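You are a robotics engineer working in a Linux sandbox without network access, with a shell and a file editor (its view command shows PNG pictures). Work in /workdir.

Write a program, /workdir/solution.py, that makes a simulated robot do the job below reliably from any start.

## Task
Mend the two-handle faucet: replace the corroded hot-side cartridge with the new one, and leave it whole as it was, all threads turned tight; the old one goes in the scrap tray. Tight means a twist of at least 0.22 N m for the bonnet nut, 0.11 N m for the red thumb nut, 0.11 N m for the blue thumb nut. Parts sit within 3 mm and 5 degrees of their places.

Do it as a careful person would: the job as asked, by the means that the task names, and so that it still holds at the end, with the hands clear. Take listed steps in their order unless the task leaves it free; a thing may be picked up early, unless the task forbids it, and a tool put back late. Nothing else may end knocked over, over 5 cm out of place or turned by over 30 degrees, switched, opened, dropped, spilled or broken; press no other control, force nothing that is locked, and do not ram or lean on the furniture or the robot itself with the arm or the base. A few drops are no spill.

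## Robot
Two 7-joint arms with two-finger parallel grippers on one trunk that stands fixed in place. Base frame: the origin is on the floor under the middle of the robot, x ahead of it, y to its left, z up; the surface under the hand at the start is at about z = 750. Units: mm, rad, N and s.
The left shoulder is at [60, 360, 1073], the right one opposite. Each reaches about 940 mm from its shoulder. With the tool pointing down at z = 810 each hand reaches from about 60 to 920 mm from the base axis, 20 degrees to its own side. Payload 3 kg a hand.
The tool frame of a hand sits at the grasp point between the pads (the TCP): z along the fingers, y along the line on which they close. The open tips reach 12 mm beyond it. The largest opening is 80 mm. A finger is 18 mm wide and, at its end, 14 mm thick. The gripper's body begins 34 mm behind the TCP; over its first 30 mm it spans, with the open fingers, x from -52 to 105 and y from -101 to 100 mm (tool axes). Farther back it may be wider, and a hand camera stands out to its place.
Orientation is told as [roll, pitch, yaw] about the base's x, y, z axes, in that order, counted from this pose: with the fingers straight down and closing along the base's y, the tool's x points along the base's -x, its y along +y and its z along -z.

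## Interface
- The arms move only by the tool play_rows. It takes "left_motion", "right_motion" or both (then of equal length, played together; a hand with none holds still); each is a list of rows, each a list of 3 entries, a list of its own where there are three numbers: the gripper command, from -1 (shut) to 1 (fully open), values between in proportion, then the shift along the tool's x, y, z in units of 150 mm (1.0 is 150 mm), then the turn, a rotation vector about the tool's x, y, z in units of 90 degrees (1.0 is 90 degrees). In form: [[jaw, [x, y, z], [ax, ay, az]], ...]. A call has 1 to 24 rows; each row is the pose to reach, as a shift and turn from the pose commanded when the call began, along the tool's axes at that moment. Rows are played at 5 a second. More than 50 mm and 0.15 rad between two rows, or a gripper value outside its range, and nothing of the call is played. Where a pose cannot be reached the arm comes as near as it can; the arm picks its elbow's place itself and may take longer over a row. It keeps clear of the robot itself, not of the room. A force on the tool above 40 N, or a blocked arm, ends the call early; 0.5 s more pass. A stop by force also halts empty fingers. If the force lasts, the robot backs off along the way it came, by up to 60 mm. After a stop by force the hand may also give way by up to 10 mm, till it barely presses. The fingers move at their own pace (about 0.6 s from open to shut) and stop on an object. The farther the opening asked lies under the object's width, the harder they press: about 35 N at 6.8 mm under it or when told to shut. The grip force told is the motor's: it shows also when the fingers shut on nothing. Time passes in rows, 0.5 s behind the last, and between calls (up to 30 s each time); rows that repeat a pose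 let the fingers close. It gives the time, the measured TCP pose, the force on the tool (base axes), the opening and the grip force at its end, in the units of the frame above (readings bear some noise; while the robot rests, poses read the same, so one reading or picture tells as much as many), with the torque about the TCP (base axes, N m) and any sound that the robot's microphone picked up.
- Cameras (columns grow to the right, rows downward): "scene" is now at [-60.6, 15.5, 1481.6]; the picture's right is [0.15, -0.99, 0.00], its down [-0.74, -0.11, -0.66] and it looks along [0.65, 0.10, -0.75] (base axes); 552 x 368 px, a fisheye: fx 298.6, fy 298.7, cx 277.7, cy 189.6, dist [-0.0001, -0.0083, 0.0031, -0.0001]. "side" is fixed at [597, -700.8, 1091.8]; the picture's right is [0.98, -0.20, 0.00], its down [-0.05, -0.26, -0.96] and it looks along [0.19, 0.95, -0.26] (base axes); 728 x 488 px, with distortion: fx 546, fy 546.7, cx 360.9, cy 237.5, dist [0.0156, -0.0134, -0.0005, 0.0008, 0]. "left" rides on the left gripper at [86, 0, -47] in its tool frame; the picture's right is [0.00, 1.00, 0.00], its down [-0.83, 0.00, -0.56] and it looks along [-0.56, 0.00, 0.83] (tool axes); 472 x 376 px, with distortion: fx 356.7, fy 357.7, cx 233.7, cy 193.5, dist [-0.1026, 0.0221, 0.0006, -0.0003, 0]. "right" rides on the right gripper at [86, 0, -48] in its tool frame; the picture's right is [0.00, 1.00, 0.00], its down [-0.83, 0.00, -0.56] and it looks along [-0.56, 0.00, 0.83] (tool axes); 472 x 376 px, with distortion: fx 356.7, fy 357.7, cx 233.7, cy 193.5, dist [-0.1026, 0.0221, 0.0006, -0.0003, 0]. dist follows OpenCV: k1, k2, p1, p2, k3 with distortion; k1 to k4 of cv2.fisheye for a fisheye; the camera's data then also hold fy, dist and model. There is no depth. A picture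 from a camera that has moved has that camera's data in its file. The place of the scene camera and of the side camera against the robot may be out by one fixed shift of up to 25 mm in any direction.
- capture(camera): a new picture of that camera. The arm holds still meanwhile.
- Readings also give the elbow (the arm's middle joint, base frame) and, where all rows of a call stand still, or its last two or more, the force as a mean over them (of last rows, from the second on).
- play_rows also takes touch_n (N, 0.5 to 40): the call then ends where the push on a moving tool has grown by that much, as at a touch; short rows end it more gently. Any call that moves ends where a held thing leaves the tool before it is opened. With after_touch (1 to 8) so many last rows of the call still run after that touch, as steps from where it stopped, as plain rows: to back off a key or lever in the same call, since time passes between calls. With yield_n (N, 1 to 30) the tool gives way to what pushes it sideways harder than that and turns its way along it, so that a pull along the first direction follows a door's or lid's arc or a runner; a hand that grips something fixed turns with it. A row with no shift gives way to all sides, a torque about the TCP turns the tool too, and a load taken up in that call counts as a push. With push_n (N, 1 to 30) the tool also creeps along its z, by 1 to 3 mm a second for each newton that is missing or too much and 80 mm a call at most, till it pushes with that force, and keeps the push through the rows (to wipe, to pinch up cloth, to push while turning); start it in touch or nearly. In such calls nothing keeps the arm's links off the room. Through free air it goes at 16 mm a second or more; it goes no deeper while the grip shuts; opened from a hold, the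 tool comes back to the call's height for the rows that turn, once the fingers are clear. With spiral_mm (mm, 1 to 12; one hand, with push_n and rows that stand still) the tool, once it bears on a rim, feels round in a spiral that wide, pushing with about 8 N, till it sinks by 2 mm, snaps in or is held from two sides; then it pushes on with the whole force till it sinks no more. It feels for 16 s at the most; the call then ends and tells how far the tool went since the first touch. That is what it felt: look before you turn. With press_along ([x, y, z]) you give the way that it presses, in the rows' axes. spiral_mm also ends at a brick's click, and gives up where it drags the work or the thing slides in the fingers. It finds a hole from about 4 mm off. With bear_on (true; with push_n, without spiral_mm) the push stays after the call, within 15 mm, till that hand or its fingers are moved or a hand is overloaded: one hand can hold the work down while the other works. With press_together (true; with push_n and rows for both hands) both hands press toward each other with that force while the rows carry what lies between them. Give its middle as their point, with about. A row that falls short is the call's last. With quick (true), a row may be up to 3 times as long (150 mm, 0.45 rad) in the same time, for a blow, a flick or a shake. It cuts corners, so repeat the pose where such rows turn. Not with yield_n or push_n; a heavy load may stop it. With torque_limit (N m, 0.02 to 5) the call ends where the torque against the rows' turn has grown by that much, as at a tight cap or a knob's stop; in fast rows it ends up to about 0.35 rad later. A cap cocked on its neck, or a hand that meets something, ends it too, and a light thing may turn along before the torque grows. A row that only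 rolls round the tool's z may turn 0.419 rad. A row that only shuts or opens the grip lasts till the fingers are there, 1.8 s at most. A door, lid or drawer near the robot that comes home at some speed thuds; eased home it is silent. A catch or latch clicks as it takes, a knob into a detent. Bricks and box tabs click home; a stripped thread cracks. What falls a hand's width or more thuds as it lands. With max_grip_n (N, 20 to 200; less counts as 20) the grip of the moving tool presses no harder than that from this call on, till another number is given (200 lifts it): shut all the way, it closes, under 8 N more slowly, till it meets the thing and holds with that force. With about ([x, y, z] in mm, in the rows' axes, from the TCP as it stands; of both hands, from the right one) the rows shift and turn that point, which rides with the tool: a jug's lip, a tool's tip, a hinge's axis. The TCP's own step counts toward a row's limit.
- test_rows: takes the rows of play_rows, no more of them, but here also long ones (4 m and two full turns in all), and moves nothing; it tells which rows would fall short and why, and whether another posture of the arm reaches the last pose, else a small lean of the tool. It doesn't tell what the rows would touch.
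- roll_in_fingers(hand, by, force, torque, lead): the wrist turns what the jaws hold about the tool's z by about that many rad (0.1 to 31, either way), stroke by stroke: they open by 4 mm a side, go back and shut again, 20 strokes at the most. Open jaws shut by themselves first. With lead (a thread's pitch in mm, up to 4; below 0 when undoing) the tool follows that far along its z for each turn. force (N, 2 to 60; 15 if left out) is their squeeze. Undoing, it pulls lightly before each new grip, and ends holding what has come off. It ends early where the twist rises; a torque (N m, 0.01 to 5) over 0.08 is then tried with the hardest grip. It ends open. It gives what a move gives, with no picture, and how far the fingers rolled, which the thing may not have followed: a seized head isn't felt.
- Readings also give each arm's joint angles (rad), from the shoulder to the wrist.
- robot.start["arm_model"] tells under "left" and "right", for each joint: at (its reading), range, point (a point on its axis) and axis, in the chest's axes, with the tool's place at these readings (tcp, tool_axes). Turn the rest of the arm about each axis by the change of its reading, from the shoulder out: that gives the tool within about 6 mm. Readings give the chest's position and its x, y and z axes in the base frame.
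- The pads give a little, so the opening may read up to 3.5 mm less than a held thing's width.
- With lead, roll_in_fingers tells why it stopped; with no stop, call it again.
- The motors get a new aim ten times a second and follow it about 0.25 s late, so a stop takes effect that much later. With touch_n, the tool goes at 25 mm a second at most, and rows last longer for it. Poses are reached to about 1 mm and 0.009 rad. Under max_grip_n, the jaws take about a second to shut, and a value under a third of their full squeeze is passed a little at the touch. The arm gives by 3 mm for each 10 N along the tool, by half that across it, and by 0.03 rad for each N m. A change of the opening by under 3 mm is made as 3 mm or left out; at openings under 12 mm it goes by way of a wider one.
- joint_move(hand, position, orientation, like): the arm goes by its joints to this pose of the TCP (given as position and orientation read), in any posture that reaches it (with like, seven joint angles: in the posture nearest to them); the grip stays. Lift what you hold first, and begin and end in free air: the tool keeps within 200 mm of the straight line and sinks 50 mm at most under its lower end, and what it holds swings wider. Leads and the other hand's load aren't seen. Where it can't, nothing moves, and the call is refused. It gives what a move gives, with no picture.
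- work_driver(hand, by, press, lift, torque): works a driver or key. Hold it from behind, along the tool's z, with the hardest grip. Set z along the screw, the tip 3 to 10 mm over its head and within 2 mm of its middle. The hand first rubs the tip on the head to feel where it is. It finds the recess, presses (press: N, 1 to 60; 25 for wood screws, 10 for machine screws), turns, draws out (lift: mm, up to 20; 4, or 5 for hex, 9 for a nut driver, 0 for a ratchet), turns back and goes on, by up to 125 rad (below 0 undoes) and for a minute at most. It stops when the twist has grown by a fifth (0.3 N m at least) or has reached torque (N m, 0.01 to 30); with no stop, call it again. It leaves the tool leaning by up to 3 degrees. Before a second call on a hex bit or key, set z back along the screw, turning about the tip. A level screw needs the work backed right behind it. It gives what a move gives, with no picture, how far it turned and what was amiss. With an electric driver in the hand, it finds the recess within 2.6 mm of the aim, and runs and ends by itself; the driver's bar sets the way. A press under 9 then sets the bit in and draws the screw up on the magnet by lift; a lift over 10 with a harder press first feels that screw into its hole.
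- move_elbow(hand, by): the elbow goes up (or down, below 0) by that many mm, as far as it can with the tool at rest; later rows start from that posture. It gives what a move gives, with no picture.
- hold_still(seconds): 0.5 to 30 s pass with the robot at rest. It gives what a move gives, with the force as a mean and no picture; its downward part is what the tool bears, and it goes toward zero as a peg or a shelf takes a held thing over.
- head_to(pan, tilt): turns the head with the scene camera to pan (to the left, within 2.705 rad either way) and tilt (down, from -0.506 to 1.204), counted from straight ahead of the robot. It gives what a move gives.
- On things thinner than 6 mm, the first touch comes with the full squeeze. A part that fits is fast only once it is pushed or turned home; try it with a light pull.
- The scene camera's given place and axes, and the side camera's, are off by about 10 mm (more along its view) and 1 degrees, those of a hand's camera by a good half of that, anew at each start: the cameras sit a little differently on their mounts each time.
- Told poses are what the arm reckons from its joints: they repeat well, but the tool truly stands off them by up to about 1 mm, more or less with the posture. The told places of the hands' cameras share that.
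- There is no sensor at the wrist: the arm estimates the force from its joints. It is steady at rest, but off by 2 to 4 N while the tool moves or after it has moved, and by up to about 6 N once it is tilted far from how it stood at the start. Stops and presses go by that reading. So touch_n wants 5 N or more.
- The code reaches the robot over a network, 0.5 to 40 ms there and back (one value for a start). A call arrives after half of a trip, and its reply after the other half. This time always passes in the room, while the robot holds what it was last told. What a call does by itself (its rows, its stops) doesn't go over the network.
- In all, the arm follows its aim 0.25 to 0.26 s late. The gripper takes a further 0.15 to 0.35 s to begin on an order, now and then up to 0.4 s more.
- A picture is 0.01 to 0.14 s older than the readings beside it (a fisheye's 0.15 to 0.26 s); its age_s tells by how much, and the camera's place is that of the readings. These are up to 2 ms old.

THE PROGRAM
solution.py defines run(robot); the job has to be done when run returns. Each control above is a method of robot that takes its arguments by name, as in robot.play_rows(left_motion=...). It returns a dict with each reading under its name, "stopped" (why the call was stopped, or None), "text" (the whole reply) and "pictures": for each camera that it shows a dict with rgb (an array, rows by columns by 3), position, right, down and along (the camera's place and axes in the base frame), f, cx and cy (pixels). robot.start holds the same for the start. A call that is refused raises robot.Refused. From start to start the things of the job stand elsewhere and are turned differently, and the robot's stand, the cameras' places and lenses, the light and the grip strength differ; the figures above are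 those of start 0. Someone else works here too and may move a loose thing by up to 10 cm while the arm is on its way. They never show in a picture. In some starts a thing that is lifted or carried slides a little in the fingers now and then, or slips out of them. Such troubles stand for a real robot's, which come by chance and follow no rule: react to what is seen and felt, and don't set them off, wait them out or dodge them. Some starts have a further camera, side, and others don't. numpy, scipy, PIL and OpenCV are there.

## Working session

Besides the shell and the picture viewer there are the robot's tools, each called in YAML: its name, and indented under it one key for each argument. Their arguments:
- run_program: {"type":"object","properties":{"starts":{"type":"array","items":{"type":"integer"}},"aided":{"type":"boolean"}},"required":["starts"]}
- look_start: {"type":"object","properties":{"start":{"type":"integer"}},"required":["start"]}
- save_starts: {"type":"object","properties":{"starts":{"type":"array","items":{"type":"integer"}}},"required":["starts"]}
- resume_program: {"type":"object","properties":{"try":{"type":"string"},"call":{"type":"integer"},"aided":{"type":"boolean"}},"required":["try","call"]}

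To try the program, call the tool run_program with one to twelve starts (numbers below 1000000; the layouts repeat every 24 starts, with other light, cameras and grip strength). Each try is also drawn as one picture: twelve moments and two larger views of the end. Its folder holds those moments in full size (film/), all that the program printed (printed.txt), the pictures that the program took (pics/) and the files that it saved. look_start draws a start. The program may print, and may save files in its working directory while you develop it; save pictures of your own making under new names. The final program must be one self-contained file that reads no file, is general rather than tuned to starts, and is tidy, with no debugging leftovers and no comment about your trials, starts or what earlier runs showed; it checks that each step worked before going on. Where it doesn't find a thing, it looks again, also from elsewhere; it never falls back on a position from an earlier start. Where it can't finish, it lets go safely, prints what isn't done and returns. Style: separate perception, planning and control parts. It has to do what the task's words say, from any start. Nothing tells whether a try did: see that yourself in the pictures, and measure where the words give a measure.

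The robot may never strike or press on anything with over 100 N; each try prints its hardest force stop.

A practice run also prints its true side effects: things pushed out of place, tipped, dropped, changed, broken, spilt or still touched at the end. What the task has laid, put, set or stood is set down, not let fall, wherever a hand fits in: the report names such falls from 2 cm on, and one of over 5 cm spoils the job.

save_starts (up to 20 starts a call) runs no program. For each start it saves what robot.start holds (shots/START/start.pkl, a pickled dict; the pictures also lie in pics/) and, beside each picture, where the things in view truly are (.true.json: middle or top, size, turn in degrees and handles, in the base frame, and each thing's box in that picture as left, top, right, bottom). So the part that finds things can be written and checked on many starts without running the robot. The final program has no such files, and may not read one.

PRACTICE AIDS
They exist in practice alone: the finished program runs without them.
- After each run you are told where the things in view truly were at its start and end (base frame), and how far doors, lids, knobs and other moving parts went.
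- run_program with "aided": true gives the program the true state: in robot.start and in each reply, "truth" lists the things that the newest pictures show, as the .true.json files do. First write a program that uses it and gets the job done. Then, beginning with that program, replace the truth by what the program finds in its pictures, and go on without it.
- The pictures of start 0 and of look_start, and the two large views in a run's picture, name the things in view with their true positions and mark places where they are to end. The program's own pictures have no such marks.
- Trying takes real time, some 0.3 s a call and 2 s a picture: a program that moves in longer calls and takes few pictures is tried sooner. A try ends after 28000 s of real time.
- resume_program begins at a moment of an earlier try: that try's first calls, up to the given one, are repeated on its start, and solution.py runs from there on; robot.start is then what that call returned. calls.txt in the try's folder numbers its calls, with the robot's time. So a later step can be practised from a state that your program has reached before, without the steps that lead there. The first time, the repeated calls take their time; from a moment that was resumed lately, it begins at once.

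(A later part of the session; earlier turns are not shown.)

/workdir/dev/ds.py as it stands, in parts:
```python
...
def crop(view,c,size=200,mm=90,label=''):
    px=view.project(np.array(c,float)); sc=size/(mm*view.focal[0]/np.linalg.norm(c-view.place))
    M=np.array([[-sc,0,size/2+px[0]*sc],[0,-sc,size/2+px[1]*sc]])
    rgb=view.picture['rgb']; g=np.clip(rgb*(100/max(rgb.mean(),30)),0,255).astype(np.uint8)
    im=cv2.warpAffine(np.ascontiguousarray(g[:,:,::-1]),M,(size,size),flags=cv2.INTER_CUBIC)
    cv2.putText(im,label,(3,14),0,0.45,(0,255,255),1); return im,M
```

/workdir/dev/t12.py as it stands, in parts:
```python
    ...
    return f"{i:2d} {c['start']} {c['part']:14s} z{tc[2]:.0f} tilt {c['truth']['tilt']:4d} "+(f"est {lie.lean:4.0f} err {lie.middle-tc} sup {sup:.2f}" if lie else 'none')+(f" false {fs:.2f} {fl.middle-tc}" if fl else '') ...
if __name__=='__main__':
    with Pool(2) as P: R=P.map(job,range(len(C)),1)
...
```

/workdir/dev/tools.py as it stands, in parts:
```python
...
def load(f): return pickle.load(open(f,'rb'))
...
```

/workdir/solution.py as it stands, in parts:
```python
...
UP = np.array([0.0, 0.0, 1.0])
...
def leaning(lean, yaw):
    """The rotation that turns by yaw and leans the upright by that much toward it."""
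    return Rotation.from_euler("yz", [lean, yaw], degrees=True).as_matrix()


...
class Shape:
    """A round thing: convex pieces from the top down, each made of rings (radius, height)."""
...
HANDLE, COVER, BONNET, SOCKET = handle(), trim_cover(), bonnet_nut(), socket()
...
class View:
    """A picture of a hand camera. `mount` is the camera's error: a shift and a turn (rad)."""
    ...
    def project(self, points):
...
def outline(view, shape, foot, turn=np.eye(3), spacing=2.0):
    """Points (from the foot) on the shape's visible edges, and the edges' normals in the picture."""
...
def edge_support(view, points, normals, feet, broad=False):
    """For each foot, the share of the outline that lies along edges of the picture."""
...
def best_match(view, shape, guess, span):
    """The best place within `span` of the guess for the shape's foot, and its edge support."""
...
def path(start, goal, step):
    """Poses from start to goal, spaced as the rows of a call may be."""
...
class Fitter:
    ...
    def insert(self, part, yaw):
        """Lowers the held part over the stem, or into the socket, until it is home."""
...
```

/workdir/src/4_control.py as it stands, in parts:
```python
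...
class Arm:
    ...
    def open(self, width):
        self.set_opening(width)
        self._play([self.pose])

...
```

```bash
cd /workdir && cat src/4_control.py src/5_scout.py
```

```text
# ======================================================================================
# Control
# ======================================================================================

LIGHT_GRIP, FIRM_GRIP, FULL_GRIP = 20.0, 30.0, 200.0
TOUCH = 6.0
REACH = 785.0       # from the shoulder, with the fingers pointing down


class Arm:
    """One arm with its gripper and its camera."""

    def __init__(self, robot, side, bench):
        self.robot, self.side, self.bench = robot, side, bench
        self.outward = 1 if side == "left" else -1
        self.shoulder = np.array([60.0, 360.0 * self.outward, 1073.0])
        self.mount = np.zeros(6)
        self.held = None
        self.jaw = 1.0
        self.pose = Pose(np.zeros(3), 0.0)
        self._read(robot.start)
        self._take_up_reading()

    # ---- readings ----

    def _read(self, reply):
        self.tcp = np.array(reply[f"{self.side}_position"])
        turn = Rotation.from_euler("xyz", reply[f"{self.side}_orientation"])
        self.axes = turn.as_matrix() @ np.diag([-1.0, 1.0, -1.0])
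        self.gap = reply[f"{self.side}_finger_gap"]

    def _turned_from(self, pose):
        return (bearing(np.cross(self.axes[:, 1], UP)) - pose.yaw + 180) % 360 - 180

    def _take_up_reading(self):
        """Goes on from where the arm is, after it has not gone where it was told."""
        self.commanded = (self.tcp, self.axes)
        tilt = np.degrees(np.arcsin(self.axes[2, 0]))
        self.pose = replace(self.pose, yaw=self.pose.yaw + self._turned_from(self.pose),
                            tilt=tilt if abs(tilt) > 1 else 0.0)
        self.pose = self.pose.moved(self.tcp - self.pose.tcp)

    @property
    def point(self):
        """Where the pose's point really is."""
        return self.pose.point + self.tcp - self.pose.tcp

    def look(self):
        return View(self.robot.capture(camera=self.side)["pictures"][self.side], self.mount)

    # ---- reach ----

    def facing(self, point, roll=0.0):
        """The yaw at which the wrist is rolled outward by that much."""
        return bearing(point - self.shoulder) + self.outward * roll

    def yaw_range(self, point, beyond=0.0):
        return sorted((self.facing(point, -180 - beyond), self.facing(point, 90 + beyond)))

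    def overreach(self, point):
        return np.linalg.norm((point - self.shoulder)[:2]) - REACH

    def drawn_in(self, pose):
        """The pose, pulled toward the shoulder as far as it is out of reach."""
        wrist = pose.tcp - 210 * pose.axes[:, 2]
        return pose.moved(-max(self.overreach(wrist), 0) * heading(self.facing(wrist)))

    def reaches(self, pose):
        poses = self.bench.route(self.pose, pose, self.held, self.drawn_in)
        rows = self._rows(poses[::len(poses) // 23 + 1] + [pose])
        return "fall short" not in self.robot.test_rows(**rows)["text"]

    # ---- moves ----

    def _rows(self, poses):
        tcp, axes = self.commanded
        rows, turn = [], np.zeros(3)
        for pose in poses:
            short_way = Rotation.from_matrix(axes.T @ pose.axes).as_rotvec() / (np.pi / 2)
            wraps = np.linalg.norm(short_way - turn) > 2
            turn = short_way * (1 - 4 / np.linalg.norm(short_way)) if wraps else short_way
            rows.append([self.jaw, ((pose.tcp - tcp) @ axes / 150).tolist(), turn.tolist()])
        return {f"{self.side}_motion": rows}

    def _play(self, poses, **options):
        """Plays the poses as rows. Gives False if a touch has ended them."""
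        for first in range(0, len(poses), 24):
            some, start, (tcp, _) = poses[first:first + 24], self.pose, self.commanded
            reply = self.robot.play_rows(**self._rows(some), **options)
            self._read(reply)
            self.pose, self.commanded = some[-1], (some[-1].tcp, some[-1].axes)
            stopped = reply["stopped"] or ""
            if "touch_n" in options and "as much as was asked" in stopped:
                way = self.pose.tcp - tcp
                self.pose = self.pose.moved((np.clip((self.tcp - tcp) @ way / (way @ way), 0, 1) - 1) * way)
                self.commanded = (self.pose.tcp, self.pose.axes)
                self._check_hold()
                return False
            if stopped or "out of reach" in reply["text"]:
                self.pose = min([start, *some], key=lambda pose: np.linalg.norm(pose.tcp - self.tcp)
                                + abs(self._turned_from(pose)))
                self._take_up_reading()
                self._check_hold(stopped)
                raise Trouble(stopped or f"the {self.side} arm cannot reach that far")
            self._check_hold()
            if self.jaw > -1:
                self.trim(0.25)
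        return True

    def go(self, pose, step=25.0):
        self._play(path(self.pose, pose, step))

    def travel(self, pose):
        self._play(self.bench.route(self.pose, pose, self.held, self.drawn_in))

    def back_off(self):
        """Takes the empty hand straight up, over everything."""
        rise = self.bench.headroom(self.pose, None)
        if rise > 1:
            self.go(self.pose.moved(rise * UP), step=20)

    def rest(self):
        """Takes the hand up and back, out of the way."""
        self.back_off()
        self.go(Pose(np.array([430.0, 460.0 * self.outward, self.bench.table + 340]), 0.0), step=35)

    def trim(self, share=1.0):
        """In free air: makes up, in the following moves, for how far the hand stands off its aim."""
        tcp, axes = self.commanded
        turn = Rotation.from_matrix(axes.T @ self.axes).as_rotvec()
        self.commanded = (tcp + share * (self.tcp - tcp), axes @ Rotation.from_rotvec(0.25 * turn).as_matrix())

    def feel(self, z, force=TOUCH):
        """Goes slowly down to z. Gives False if it meets something on the way."""
        return self._play(path(self.pose, self.pose.at(z), 2.5), touch_n=force)

    def sink(self, z, beyond=0.0):
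        """Goes down till it bears, to `beyond` under z at most. Gives how far over z it has come to rest."""
        for force in (TOUCH, TOUCH + 2, TOUCH + 2):
            before = self.point[2]
            if self.feel(z - beyond, force) or self.point[2] < z + 1.5 or self.point[2] > before - 1:
                break
        rest = self.point[2]
        if rest > self.pose.point[2] + 2:
            self.go(self.pose.at(rest))
        return rest - z

    def drag(self, start, end):
        """Bears with the shut fingertips on what lies under the start, and draws it toward the end."""
        self.set_opening(0)
        self.travel(start.moved(10 * UP))
        if not self.feel(start.point[2] - 12):
            self.go(self.pose.moved(-2 * UP))
            self.go(end.at(self.pose.point[2]), step=3)
        self.back_off()

    def spiral_in(self):
        """Presses the held part down and feels round for the hole."""
        reply = self.robot.play_rows(**{f"{self.side}_motion": [[self.jaw, [0, 0, 0], [0, 0, 0]]] * 3},
                                     push_n=8, spiral_mm=4, press_along=(-UP @ self.axes).tolist())
        self._read(reply)
        self._take_up_reading()
        self._check_hold(reply["stopped"] or "")

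    # ---- the fingers ----

    def set_opening(self, width):
        """The fingers go to this opening during the next move."""
        self.held = None
        self.jaw = float(np.clip(width / 40 - 1, -1, 1))

    def open(self, width):
        self.set_opening(width)
        self._play([self.pose])

    def let_go(self):
        if self.held:
            self.open(self.held.opening)
        self.back_off()

    def grip(self, grasp, force=LIGHT_GRIP):
        """Shuts the fingers on the part; from then on the hand works about the part's foot."""
        self.jaw = -1.0
        for _ in range(2):
            self._play([self.pose], max_grip_n=force)
            if grasp.fits(self.gap):
                break
        else:
            self.open(grasp.opening)
            raise Trouble(f"the {grasp.part.name} is not between the fingers")
        offset = (grasp.pose.point - self.tcp) @ self.pose.axes
        offset[1] = grasp.pose.offset[1]
        self.pose = self.pose.by(offset)
        self.held = grasp.closed(self.pose, self.gap)

    def _check_hold(self, stopped=""):
        held = self.held
        if held and ("left the tool" in stopped or self.gap < 0.4 * held.width):
            if not self.bench.on_faucet(held.part):
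                self.bench.lies[held.part] = Lie.upright(held.part.shape, self.bench.floor_under(self.tcp))
                self.bench.astray.add(held.part)
            self.open(held.opening)
            raise Trouble(f"the {held.part.name} has slipped out of the fingers")

    def pulls_free(self):
        """Whether the held part follows a light pull upward."""
        start = self.pose
        for _ in range(2):
            before = self.tcp[2]
            self.go(self.pose.moved(3.0 * UP))
            if self.tcp[2] - before < 1.6:
                self.go(start)
                return False
        return True

    def turn(self, yaw, pitch):
        """Turns the held nut to this yaw, following its thread."""
        self.go(replace(self.pose.moved(pitch * (yaw - self.pose.yaw) / 360 * UP), yaw=yaw))

    def stroke(self, yaw, pitch):
        """Turns the held nut to this yaw. Gives False if the pads slip round it instead.

        While the pads slip from one flat of the nut to the next, the opening swells and shrinks.
        """
        start = self.pose.yaw
        gaps = []
        for angle in np.arange(4.0, 5.0 + 360 / self.held.part.flats, 7.5):
            self.turn(start + np.sign(yaw - start) * angle, pitch)
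            gaps.append(self.gap)
        slips = np.ptp(gaps) > 0.013 * self.held.width and np.diff(gaps).max() > 0
        if not slips:
            self.turn(yaw, pitch)
        return not slips


# ======================================================================================
# Looking about: perception with the arm's help
# ======================================================================================

ATTEMPTS = 8
FOUND, SURE = 0.45, 0.52            # the edge support of a shape that is found, and of one beyond doubt
VIEW_HEIGHT = FAUCET_HEIGHT + 27    # the hand's least height over the table for a picture


class Scout:
    """Takes an arm's camera to the things, and notes on the bench where they are."""

    def __init__(self, arm):
        self.arm, self.bench = arm, arm.bench
        self.calibrated = False

    # ---- views ----

    def view_of(self, target, yaw, tilt=0.0, higher=0.0):
        z = max(self.bench.table + VIEW_HEIGHT, target[2] + 65) + higher
        self.arm.travel(self.arm.drawn_in(viewpoint(target, yaw, tilt, z)))
        return self.arm.look()

    def views_around(self, place):
        """Wide views of the place and of what is around it."""
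        for shift in ((0, 0, 0), (-90, 0, 0), (0, 100, 0), (0, -100, 0), (70, 0, 0)):
            yield self.view_of(place + shift, self.arm.facing(place), higher=70)

    def views_from_all_sides(self, place, higher=0.0):
        yaws = [self.arm.facing(place, roll) for roll in (80, 0, -85, -170)]
        yaws.sort(reverse=bool(self.arm.pose.yaw > np.mean(yaws)))
        return [self.view_of(place, yaw, higher=higher) for yaw in yaws]

    def match(self, shape, guess, span, yaw, tilt=0.0):
        """The foot of an upright shape near the guess, and its support, from a view right over it."""
        return best_match(self.view_of(guess + shape.height * UP, yaw, tilt), shape, guess, span)

    # ---- calibration ----

    def calibrate(self, shape, foot, foot_height):
        """Calibrates the camera on an upright thing. `foot_height` is a function of its place."""
        arm, calibration = self.arm, Calibration(shape, foot)
        arm.set_opening(80)
        for roll, higher, aside in ((10, 52, 40), (10, 52, -40), (95, 52, 0), (95, 0, 0),
                                    (-85, 0, 0), (-85, 52, 0), (-170, 17, 0)):
            yaw = arm.facing(foot, roll)
            point = at_height(calibration.foot, self.bench.table + VIEW_HEIGHT + higher)
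            arm.travel(Pose(point + aside * heading(yaw + 90), yaw))
            arm.mount = calibration.mount
            calibration.add(arm.look())
        if len(calibration.sightings) < 6 or calibration.finish(foot_height(calibration.foot)) > 1.2:
            raise Trouble(f"the views of the {arm.side} camera disagree")
        arm.mount, self.calibrated = calibration.mount, True
        return calibration.foot

    def feel_top(self, foot):
        """The height of the red thumb nut's top, felt with the shut fingers."""
        arm, top = self.arm, self.bench.table + FAUCET_HEIGHT
        arm.set_opening(0)
        arm.travel(Pose(at_height(foot, top + 26), arm.pose.yaw))
        heights = []
        for _ in range(ATTEMPTS):
            if not arm.feel(top - 10):
                heights.append(arm.tcp[2] - SHUT_TIPS)
            arm.go(arm.pose.moved(6 * UP))
            if len(heights) > 1 and abs(heights[-1] - heights[-2]) < 0.7:
                arm.back_off()
                return np.mean(heights[-2:])
        raise Trouble("the top of the red thumb nut cannot be felt")

    # ---- the faucet and the vessels ----

    def find_faucet(self, first_pictures):
        """Finds the red thumb nut, calibrates the camera on it and feels how high it stands."""
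        arm, bench = self.arm, self.bench

        def views():
            yield from (View(picture, np.zeros(6)) for picture in first_pictures)
            for y in (200.0, 0.0, 400.0):
                arm.travel(Pose(np.array([520.0, y, bench.table + 330]), 0.0))
                yield arm.look()

        def nut_level(foot):
            bench.table = self.feel_top(foot) - FAUCET_HEIGHT
            return bench.table + RED_NUT.level

        for view in views():
            foot = spot_thumb_nut(view, RED_NUT, bench.table)
            if foot is not None:
                bench.hot = self.calibrate(RED_NUT.standing, foot, nut_level)
                return self.find_cold_side()
        raise Trouble("the red thumb nut is nowhere to be seen")

    def find_cold_side(self):
        bench = self.bench
        for view in self.views_around(bench.hot + 0.6 * HANDLES_APART * heading(-90)):
            blue = spot_thumb_nut(view, BLUE_NUT, bench.table)
            if blue is not None and abs(np.hypot(*(blue - bench.hot)[:2]) - HANDLES_APART) < 8:
                bench.cold = bench.hot + HANDLES_APART * heading(bearing(blue - bench.hot))
                return
        raise Trouble("the cold side is nowhere to be seen")

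    def find_fitted(self, part, yaw, tilt):
        """Finds a side of the faucet anew, by its topmost part, from where the hand will work."""
        bench = self.bench
        seat = bench.seat(part)
        wide = (best_match(view, part.fitted, seat, 120) for view in self.views_around(seat))
        for guess, support in chain([(seat, 1.0)], wide):
            if support > FOUND:
                foot, support = self.match(part.fitted, guess, 8, yaw, tilt)
            if support > FOUND:
                break
        else:
            raise Trouble(f"the {part.name} is not to be seen on the faucet")
        if part is BLUE_NUT:
            bench.cold = foot
        else:
            bench.hot = foot
            if np.linalg.norm(foot - seat) > 8:
                self.find_cold_side()

    def find_vessel(self, vessel, guess):
        """Notes where the vessel is, and gives the middle of its floor."""
        bench = self.bench
        for view in self.views_around(guess):
            middle, yaw, whole = spot_vessel(view, vessel, bench.table)
            if middle is not None and not whole:
                view = self.view_of(middle, self.arm.pose.yaw, higher=70)
                middle, yaw, whole = spot_vessel(view, vessel, bench.table)
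            if whole:
                bench.vessels[vessel] = Block(middle, middle[2], 0, yaw, (vessel.side / 2,) * 2)
                return middle
        raise Trouble(f"the {vessel.name} is nowhere to be seen")

    # ---- the loose parts ----

    def locate(self, part, yaw=None, tilt=0.0):
        """Finds a loose part anew: with one look if it stands where it stood, or else by a search."""
        bench, lie = self.bench, self.bench.lies[part]
        foot, support = None, 0.0
        stood = part not in bench.astray and lie.stands
        bench.astray.add(part)
        if stood:
            yaw = self.arm.facing(lie.middle) if yaw is None else yaw
            foot, support = self.match(part.standing, lie.foot, 15, yaw, tilt)
        bench.lies[part] = Lie.upright(part.shape, foot) if support > FOUND else bench.settled(self.search(part))
        bench.astray.remove(part)

    def search(self, part):
        """The lie of a part that may lie anyhow. It looks where the part was, then farther off."""
        bench, allowed = self.bench, partial(self.bench.could_lie, part)
        best = (None, FOUND)
        for place in bench.search_places(bench.lies[part].middle):
            lie, _ = best_lie(self.views_from_all_sides(place, higher=50), part, bench.patches(place), allowed)
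            if lie:
                floor = at_height(lie.middle, lie.points[:, 2].min())
                closer = best_lie(self.views_from_all_sides(lie.middle), part, [floor], allowed)
                best = max(best, closer, key=lambda pair: pair[1])
            if best[1] > SURE:
                break
        if not best[0]:
            raise Trouble(f"the {part.name} is nowhere to be seen")
        return best[0]

    def take_stock(self, part):
        """After a mishap with the part: looks whether it has fallen onto its place, and where the others are."""
        bench = self.bench
        if part in bench.astray:
            self.arm.set_opening(80)
            bench.slack[part] = part.thread
            if self.match(part.standing, bench.seat(part), 4, bench.work_yaw(part), part.tilt)[1] > SURE:
                bench.note_fitted(part)
            for other in [other for other in bench.lies if other is not part]:
                self.locate(other)
```

```bash
cd /workdir && ls runs/034_start145 runs/034_start145/film; ls runs/034_start145/pics | grep png | tr '\n' ' '; cat dev/hook.py dev/build.sh; cat shots/0/pics/*left*.true.json 2>/dev/null | head -60
```

```text
runs/034_start145:
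calls.txt
film
film.png
pics
printed.txt
solution.py

runs/034_start145/film:
00_0s.png
01_44s.png
02_69s.png
03_107s.png
04_157s.png
05_221s.png
06_278s.png
07_390s.png
08_537s.png
09_705s.png
10_783s.png
11_870s.png
000_left.png 000_right.png 000_scene.png 000_side.png 003_left.png 006_left.png 008_left.png 010_left.png 013_left.png 015_left.png 017_left.png 027_left.png 029_left.png 031_left.png 035_left.png 083_left.png 087_left.png 102_left.png 106_left.png 121_left.png 124_left.png 229_left.png 233_left.png 248_left.png 252_left.png 257_right.png 259_right.png 261_right.png 263_right.png 265_right.png 267_right.png 269_right.png 272_right.png 274_right.png 286_right.png 288_right.png 291_left.png 294_left.png 297_left.png 308_left.png 311_left.png 315_left.png 318_left.png 522_left.png 524_left.png 527_left.png 530_left.png 542_left.png 545_left.png 548_left.png 551_left.png 556_left.png 558_left.png 560_left.png 562_left.png 564_left.png 566_left.png 568_left.png 571_left.png 573_left.png 575_left.png 577_left.png 580_left.png 591_left.png 594_left.png 597_left.png 600_left.png 677_left.png 686_right.png 

# ---------------- development hook ----------------
import pickle as _pk, time as _time, traceback as _tb, functools as _ft, json as _json
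np.set_printoptions(precision=1, suppress=True, linewidth=200)
_S = dict(n=0, t=0.0, calls=0, truth={}, depth=0, job=None)
_T0 = _time.time()
def _log(*a): print(f"{_S['t']:6.1f} #{_S['calls']}", *a, flush=True)
def _key(t): return t['name'] + ('' if t['name'] not in ('trim cover', 'faucet handle') else '*' if _cold(t) else '')
def _cold(t):
    b = _S['truth'].get('blue thumb nut')
    return b is not None and np.hypot(t['centre'][0] - b[0], t['centre'][1] - b[1]) < 8
_WATCH = ('two-handle', 'new cart', 'corroded', 'trim', 'faucet handle', 'bonnet', 'red th', 'blue th', 'scrap', 'spares')
def _truth(r, quiet=False):
    out = []
    for t in sorted(r.get('truth') or [], key=lambda t: not t['name'].startswith('blue')):
        if t['name'].startswith(_WATCH) and 'centre' in t:
            v = (*t['centre'], t['yaw'], t.get('tilt') or 0); k = _key(t); o = _S['truth'].get(k)
            if o is None or max(abs(a - b) for a, b in zip(o, v)) >= 2:
                _S['truth'][k] = v; out.append(f"{k[:9]}({v[0]:.0f},{v[1]:.0f},{v[2]:.0f} y{v[3]:.0f} t{v[4]:.0f})")
    if out and not quiet: _log('   T', ' '.join(out))
class _Robot:
    def __init__(s, r): s._r = r; s.start = r.start; s.Refused = r.Refused; _truth(r.start)
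    def __getattr__(s, name):
        f = getattr(s._r, name)
        def g(**k):
            r = f(**k); _S['calls'] += 1; _S['t'] = r.get('clock', _S['t']); _S['last'] = r if 'clock' in r and name != 'test_rows' else _S.get('last', r)
            ex = [l[:260] for l in r['text'].split('\n') if l and not l.startswith(('left_', 'right_', 'chest', 'head', 'clock', 'stops so far'))
                  and 'as much as was asked' not in l and 'joints allow' not in l and name not in ('capture', 'test_rows')]
            if ex: _log('   !', name, *ex)
            if name == 'capture':
                _S['n'] += 1; j = _S['job']; a = (j.left if k['camera'] == 'left' else j.right).arm
                _pk.dump(dict(pic=r['pictures'][k['camera']], mount=a.mount, tcp=a.tcp, axes=a.axes, gap=a.gap, held=a.held and a.held.part.name, truth=r.get('truth'), t=_S['t']), open(f"p{_S['n']:03d}.pkl", 'wb'))
                _truth(r)
            elif _S['job'] and (_S['job'].left.arm.held or _S['job'].right.arm.held) and not _S.get('hush'): _truth(r)
            return r
        return g
def _fmt(x):
    if isinstance(x, (Part, Vessel)): return x.name
    if isinstance(x, Arm): return x.side[0].upper()
    if isinstance(x, (Fitter, Scout)): return x.arm.side[0].upper()
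    if isinstance(x, Shape): return f"S{len(x.pieces)}{x.colour}"
    if isinstance(x, Lie): return f"Lie{x.middle}l{x.lean:.0f}b{bearing(x.axis):.0f}"
    if isinstance(x, Grasp): return f"G({x.part.name},{_fmt(x.pose)},w{x.width:.0f}/{x.opening:.0f})"
    if isinstance(x, (float, np.floating)): return f"{x:.2f}"
    if isinstance(x, tuple): return '(' + ','.join(map(_fmt, x)) + ')'
    if isinstance(x, Pose): return f"P{x.point}y{x.yaw:.0f}t{x.tilt:.0f}"
    if isinstance(x, (View, Calibration, Job, list, partial)) or hasattr(x, '__next__'): return ''
    return str(x)
def _trace(owner, name, extra=None, hush=False):
    f = getattr(owner, name) if not isinstance(owner, dict) else owner[name]
    @_ft.wraps(f)
    def g(*a, **k):
        old = _S.get('hush'); _S['hush'] = old or hush
        try: r = f(*a, **k)
        except Trouble as e: _log('  X', name, type(e).__name__, e); raise
        finally: _S['hush'] = old
        _log('  ', name, ' '.join(map(_fmt, a)), '->', _fmt(r), extra(*a) if extra else '')
        if hush: _truth(_S['last'])
        return r
    if isinstance(owner, dict): owner[name] = g
    else: setattr(owner, name, g)
def _st(a):
    r = _S['last']; return f"pt={a.point} e={a.point-a.pose.point} gap={a.gap} F={np.array(r.get(a.side+'_ft_force', 0))}"
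_trace(globals(), 'best_match', lambda *a: f"p{_S['n']}")
_trace(globals(), 'best_lie', lambda *a: f"p{_S['n']}")
_trace(globals(), 'spot_vessel')
_trace(Calibration, 'finish', lambda c, z: f"mount={c.mount[:3]} {np.degrees(c.mount[3:])} foot={c.foot}")
for _n in ('sink', 'pulls_free', 'spiral_in', 'stroke', 'drag'): _trace(Arm, _n, lambda a, *r: _st(a), hush=True)
for _n in ('close_on', 'insert'): _trace(Fitter, _n, lambda f, *r: _st(f.arm) + f" off={np.array(f.arm.pose.offset)}")
_trace(Fitter, 'set_down', lambda f, *r: _fmt(f.arm.pose))
_trace(Scout, 'feel_top')
_trace(Scout, 'search')
_steps = Job.steps
def _logged_steps(self):
    _S['job'] = self
    def wrap(n, f):
        def g(): _log('STEP', n, f"rt={_time.time()-_T0:.0f}"); f()
        return g
    return [(n, wrap(n, f)) for n, f in _steps(self)]
Job.steps = _logged_steps
_run = run
def run(robot):
    try: _run(_Robot(robot))
    except Exception: _tb.print_exc(); print(_tb.format_exc())
    _log('END', f"rt={_time.time()-_T0:.0f}"); print(' ' * 2500)
cd /workdir; cat src/[1-9]_*.py > solution.py; [ "$1" = final ] || cat dev/hook.py >> solution.py; python3 -m py_compile solution.py && wc -l solution.py
{"time_s": 0.0, "things": [{"name": "two-handle faucet", "centre": [730.0, 60.0, 816.0], "size": [300.0, 196.0, 131.0], "yaw": -90.0, "tilt": 0, "foot_top_z": [750.0, 881.0], "box": [-12, 162, 210, 269]}, {"name": "new cartridge", "centre": [773.0, 296.0, 790.0], "size": [24.0, 24.0, 73.0], "yaw": -3.0, "tilt": 0, "foot_top_z": [754.0, 827.0], "box": [260, 218, 277, 256]}, {"name": "trim cover", "centre": [773.0, 162.0, 818.0], "size": [49.0, 49.0, 33.0], "yaw": -90.0, "tilt": 0, "foot_top_z": [802.0, 835.0], "box": [148, 226, 188, 263]}, {"name": "faucet handle", "centre": [773.0, 162.0, 852.0], "size": [44.0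, 44.0, 27.0], "yaw": -90.0, "tilt": 0, "foot_top_z": [839.0, 866.0], "box": [144, 248, 183, 287]}, {"name": "trim cover", "centre": [773.0, -42.0, 818.0], "size": [49.0, 49.0, 33.0], "yaw": -90.0, "tilt": 0, "foot_top_z": [802.0, 835.0], "box": [-1, 224, 45, 264]}, {"name": "faucet handle", "centre": [773.0, -42.0, 852.0], "size": [44.0, 44.0, 27.0], "yaw": -90.0, "tilt": 0, "foot_top_z": [839.0, 866.0], "box": [-14, 245, 31, 285]}, {"name": "red thumb nut", "centre": [773.0, 162.0, 874.0], "size": [22.0, 22.0, 17.0], "yaw": -90.0, "tilt": 0, "foot_top_z": [866.0, 883.0], "box": [151, 270, 172, 292]}, {"name": "blue thumb nut", "centre": [773.0, -42.0, 874.0], "size": [22.0, 22.0, 17.0], "yaw": -90.0, "tilt": 0, "foot_top_z": [866.0, 883.0], "box": [-12, 266, 12, 287]}, {"name": "scrap tray inside", "top": [740.0, -180.0, 754.0], "size": [124.0, 124.0], "yaw": -90.0}, {"name": "spares dish", "centre": [773.0, 296.0, 757.0], "size": [100.0, 100.0, 14.0], "yaw": -93.0, "tilt": 0, "foot_top_z": [750.0, 764.0], "box": [232, 189, 307, 250]}, {"name": "scrap tray", "centre": [740.0, -180.0, 761.0], "size": [130.0, 130.0, 22.0], "yaw": -90.0, "tilt": 0, "foot_top_z": [750.0, 772.0], "box": [-17, 187, 2, 240]}]}
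```

```bash
cd /workdir && python3 - <<'E'
from PIL import Image, ImageDraw
d='runs/034_start145/pics/'
names=['083_left','087_left','102_left','542_left','545_left','548_left','551_left','556_left','571_left','575_left','577_left','580_left','591_left','594_left','597_left','600_left']
W,H=472,376
im=Image.new('RGB',(W*4,H*4))
for i,n in enumerate(names):
    p=Image.open(d+n+'.png').convert('RGB'); ImageDraw.Draw(p).text((4,4),n,fill=(255,255,0))
    im.paste(p,((i%4)*W,(i//4)*H))
im.save('dev/m145.png')
E
sed -n 545,585p runs/034_start145/calls.txt | cut -c1-200
```

```text
545 744.0 s test_rows
546 746.7 s play_rows
547 746.7 s capture
548 746.8 s test_rows
549 748.9 s play_rows
550 748.9 s capture
551 749.6 s play_rows
552 753.0 s play_rows
553 754.1 s play_rows
554 757.6 s play_rows
555 759.7 s play_rows
556 761.2 s play_rows
557 762.5 s play_rows
558 766.2 s play_rows
559 767.2 s play_rows
560 767.9 s play_rows
561 768.6 s play_rows
562 769.3 s play_rows
563 770.0 s play_rows
564 770.7 s play_rows
565 771.4 s play_rows
566 772.1 s play_rows
567 772.9 s play_rows
568 775.4 s play_rows
569 776.5 s play_rows
570 779.4 s play_rows
571 780.6 s play_rows
572 781.3 s play_rows
573 782.0 s play_rows
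574 782.7 s play_rows
575 783.4 s play_rows
576 784.1 s play_rows
577 784.8 s play_rows
578 785.5 s play_rows
579 788.0 s play_rows
580 788.9 s play_rows
581 791.8 s play_rows
582 793.0 s play_rows
583 793.7 s play_rows
584 794.4 s play_rows
585 795.1 s play_rows
```

View /workdir/dev/m145.png

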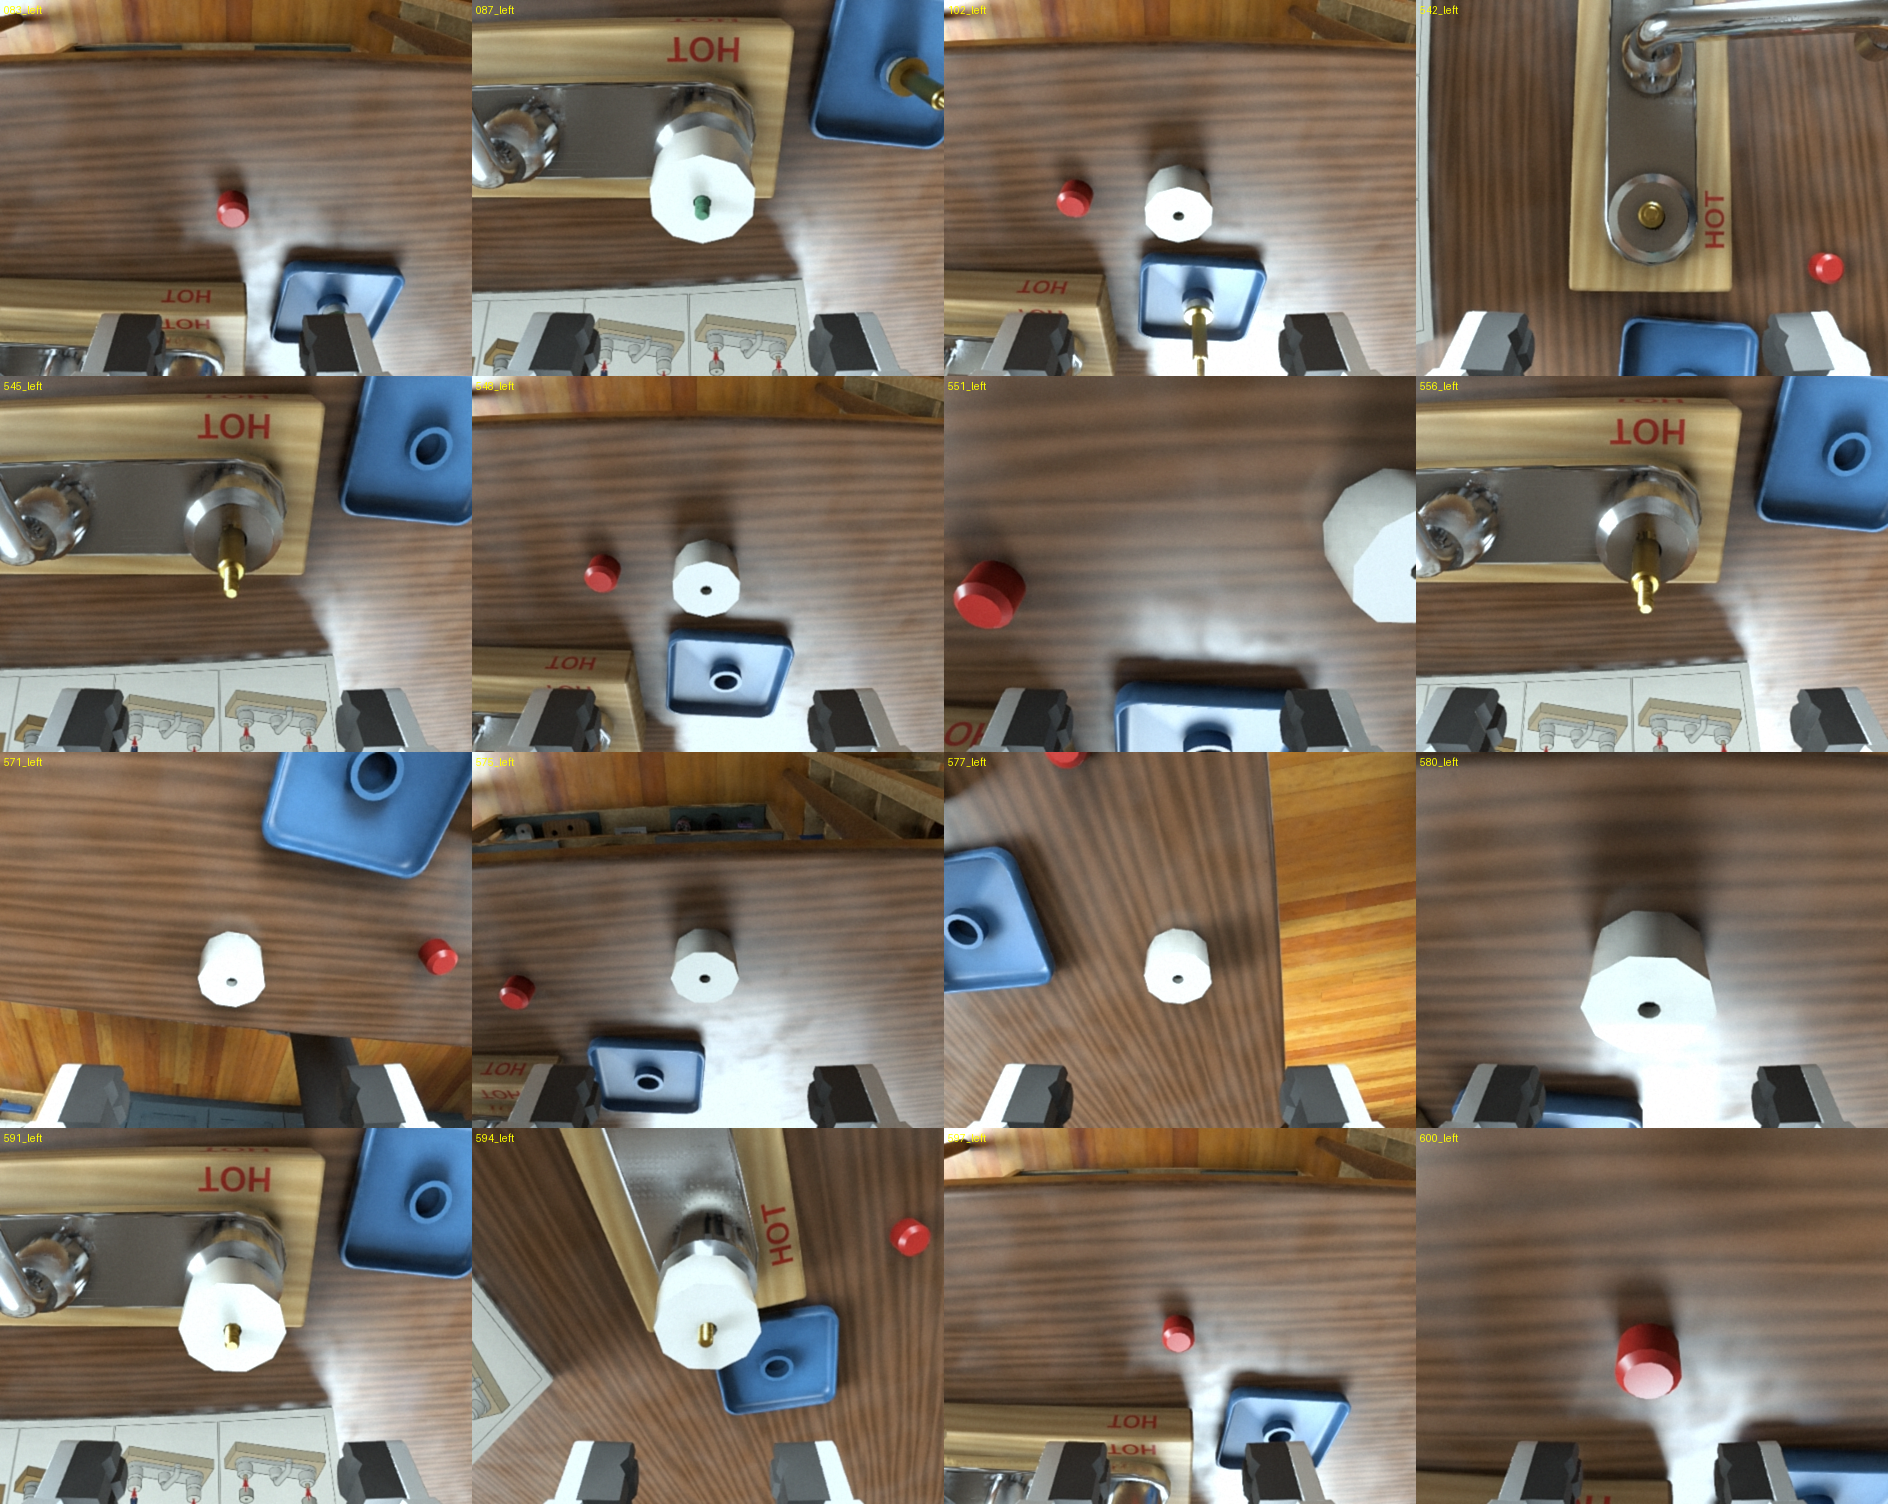

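```bash
cd /workdir && for d in runs/03[0-4]_* runs/025_*; do echo -n "$d:$(ls $d | grep -c pkl) "; done; echo; grep -l "turned" runs/032_start100/* 2>/dev/null; python3 - <<'E'
from PIL import Image, ImageDraw
d='runs/034_start145/pics/'
names=['106_left','121_left','124_left','527_left','530_left','542_left']
W,H=472,376
im=Image.new('RGB',(600*3,600*2))
for i,n in enumerate(names):
    p=Image.open(d+n+'.png').convert('RGB').crop((135,110,335,310)).resize((600,600),Image.BICUBIC); ImageDraw.Draw(p).text((4,4),n,fill=(255,255,0))
    im.paste(p,((i%3)*600,(i//3)*600))
im.save('dev/m145b.png')
E
```

```text
runs/031_start72:69 runs/031_start76:85 runs/031_start82:83 runs/031_start84:57 runs/031_start85:72 runs/031_start86:78 runs/031_start87:78 runs/031_start88:93 runs/031_start89:82 runs/031_start90:95 runs/031_start91:84 runs/031_start92:75 runs/032_start100:0 runs/032_start101:0 runs/032_start102:0 runs/032_start103:0 runs/032_start104:0 runs/032_start105:0 runs/032_start106:0 runs/032_start107:0 runs/032_start108:0 runs/032_start109:0 runs/032_start110:0 runs/032_start111:0 runs/033_start112:67 runs/033_start113:53 runs/033_start114:77 runs/033_start115:53 runs/033_start116:53 runs/033_start117:53 runs/034_start136:0 runs/034_start137:0 runs/034_start138:0 runs/034_start139:0 runs/034_start140:0 runs/034_start141:0 runs/034_start142:0 runs/034_start143:0 runs/034_start144:0 runs/034_start145:0 runs/034_start146:0 runs/034_start147:0 runs/025_start72:81 runs/025_start73:75 runs/025_start74:80 runs/025_start75:107 runs/025_start76:106 runs/025_start77:67 runs/025_start78:79 runs/025_start79:76 runs/025_start80:70 runs/025_start81:70 runs/025_start82:116 runs/025_start83:75 
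runs/032_start100/solution.py
```

View /workdir/dev/m145b.png

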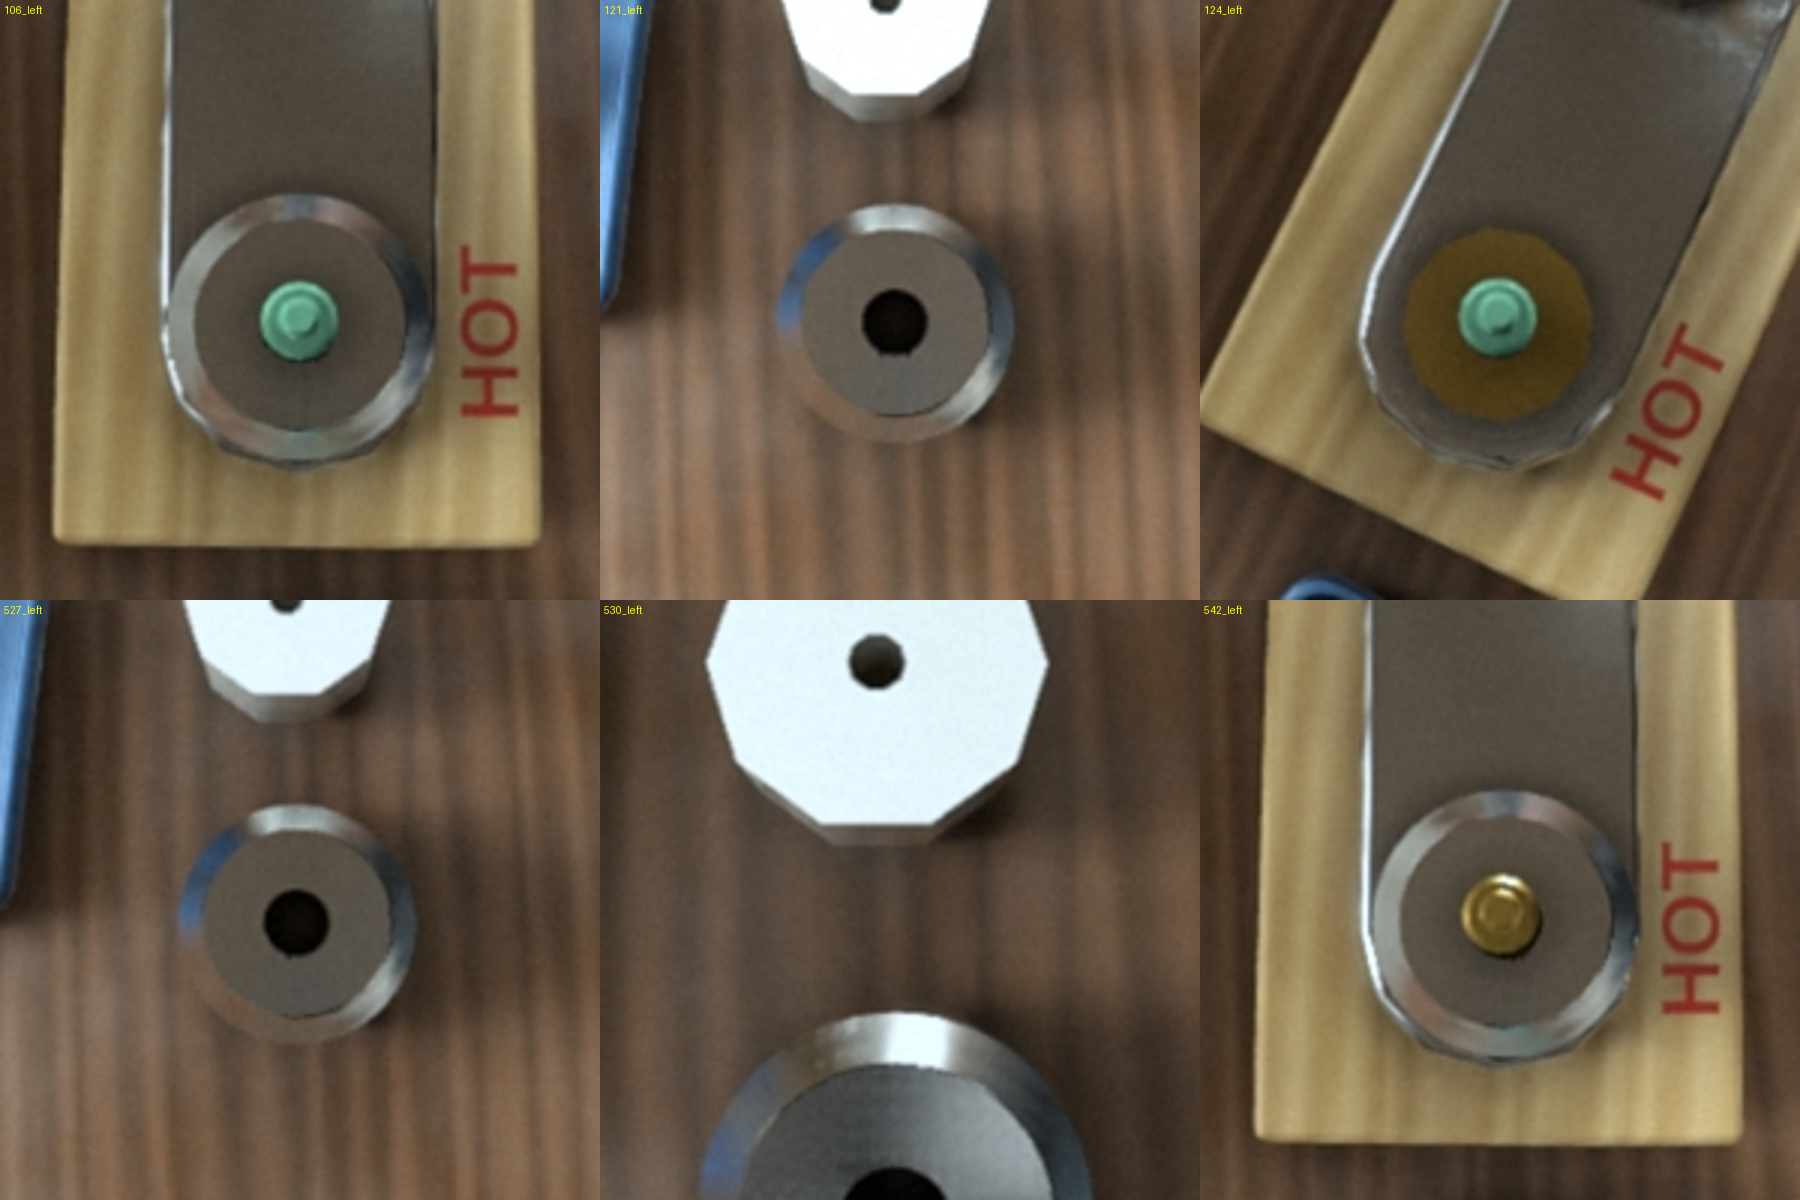

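```bash
cd /workdir && cat > dev/t13.py <<'E'
import sys, glob, pickle, numpy as np
sys.path.insert(0, '/workdir')
from dev.final_032 import *
from multiprocessing import Pool

def spot_corner(view, foot, width=42.8, flats=10, height=26.5):
    corner = width / 2 / np.cos(np.pi / flats)
    top = Shape((((corner, height, flats),),))
    phases = np.linspace(0, 2 * np.pi, 24, endpoint=False)
    support = np.array([edge_support(view, *outline(view, top, foot, leaning(0, yaw)), foot[None])[0]
               for yaw in np.degrees(phases) / flats])
    wave = support @ np.exp(1j * phases) / 12
    return np.degrees(np.angle(wave)) / flats, abs(wave), support.max()

def one(f):
    d = pickle.load(open(f, 'rb'))
    if not d.get('truth') or d['held'] or not np.any(d['mount']): return
    T = d['truth']
    out = []
    v = None
    blue = [t for t in T if t['name'].startswith('blue th')]
    red = [t for t in T if t['name'].startswith('red th')]
    for t in T:
        if t['name'] != 'faucet handle' or (t.get('tilt') or 0) > 3: continue
        c = np.array(t['centre'], float)
        foot = c - 13.25 * UP
        if any(np.hypot(*(np.array(b['centre'][:2]) - c[:2])) < 8 for b in blue + red): continue
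        v = v or View(d['pic'], d['mount'])
        px = v.project(c + 13 * UP)
        if np.abs(px - v.middle).max() > 70: continue
        fitted = c[2] > 830
        foot, s = best_match(v, HANDLE.fitted if fitted else HANDLE.standing, foot, 8)
        if s < 0.45: continue
        a, amp, mx = spot_corner(v, foot)
        out.append((f, fitted, t['yaw'], round(s, 2), round((a - t['yaw'] - 90 + 18) % 36 - 18, 1), round(amp, 3), round(mx, 2), round(float(np.degrees(np.arcsin(d['axes'][2,0]))))))
    return out
if __name__ == '__main__':
    fs = sorted(glob.glob('/workdir/runs/03[13]_*/p*.pkl') + glob.glob('/workdir/runs/025_*/p*.pkl'))
    with Pool(4) as p: R = [r for o in p.map(one, fs, 20) if o for r in o]
    for fitted in (True, False):
        rows = [r for r in R if r[1] == fitted]
        e = np.array([r[4] for r in rows]); amp = np.array([r[5] for r in rows])
        print(fitted, len(rows), 'err pct', np.percentile(e, [0, 1, 10, 50, 90, 99, 100]), 'amp', np.percentile(amp, [0, 10, 50, 100]))
        for r in sorted(rows, key=lambda r: -abs(r[4]))[:6]: print('  ', r)
    print('fitted yaws', sorted({(r[0].split('/')[3], r[2]) for r in R if r[1] and abs(r[2] + 90) > 3}))
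E
nproc; time python3 dev/t13.py; grep -l "roll_in_fingers" dev/*.py runs/*/solution.py | head -20
```

```text
2
True 109 err pct [-1.8   -1.8   -1.    -0.2    0.8    1.192  1.3  ] amp [0.057  0.0658 0.093  0.137 ]
   ('/workdir/runs/025_start83/p071.pkl', np.True_, -90.0, np.float64(0.81), np.float64(-1.8), np.float64(0.067), np.float64(0.62), 0)
   ('/workdir/runs/031_start90/p091.pkl', np.True_, -90.0, np.float64(0.76), np.float64(-1.8), np.float64(0.077), np.float64(0.65), 0)
   ('/workdir/runs/033_start112/p063.pkl', np.True_, -90.0, np.float64(0.81), np.float64(-1.8), np.float64(0.061), np.float64(0.68), 0)
   ('/workdir/runs/031_start72/p027.pkl', np.True_, -90.0, np.float64(0.84), np.float64(1.3), np.float64(0.064), np.float64(0.67), 0)
   ('/workdir/runs/031_start86/p073.pkl', np.True_, 10.0, np.float64(0.75), np.float64(-1.3), np.float64(0.126), np.float64(0.9), 0)
   ('/workdir/runs/025_start72/p017.pkl', np.True_, -90.0, np.float64(0.82), np.float64(1.2), np.float64(0.065), np.float64(0.7), 0)
False 252 err pct [-1.5   -1.249 -0.6   -0.     0.6    1.049  2.3  ] amp [0.031 0.068 0.088 0.163]
   ('/workdir/runs/025_start73/p054.pkl', np.False_, -90.0, np.float64(0.59), np.float64(2.3), np.float64(0.041), np.float64(0.67), 0)
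   ('/workdir/runs/025_start80/p018.pkl', np.False_, -94.0, np.float64(0.8), np.float64(-1.5), np.float64(0.079), np.float64(0.91), 0)
   ('/workdir/runs/025_start82/p039.pkl', np.False_, -90.0, np.float64(0.69), np.float64(-1.5), np.float64(0.073), np.float64(0.95), 0)
   ('/workdir/runs/025_start82/p085.pkl', np.False_, -90.0, np.float64(0.92), np.float64(-1.3), np.float64(0.071), np.float64(0.87), 0)
   ('/workdir/runs/031_start90/p014.pkl', np.False_, -90.0, np.float64(0.65), np.float64(-1.2), np.float64(0.085), np.float64(0.8), 0)
   ('/workdir/runs/031_start90/p041.pkl', np.False_, -90.0, np.float64(0.72), np.float64(-1.2), np.float64(0.085), np.float64(0.86), 0)
fitted yaws [('025_start75', -100.0), ('025_start80', -94.0), ('025_start81', -45.0), ('031_start86', 10.0), ('031_start88', -96.0), ('031_start91', -44.0)]
dev/e2.py
dev/e8.py
runs/004_start0/solution.py
runs/010_start0/solution.py
runs/010_start1/solution.py
runs/010_start11/solution.py
runs/010_start2/solution.py
runs/010_start22/solution.py
runs/010_start3/solution.py
real	0m37.119s
user	1m9.820s
sys	0m1.364s
```

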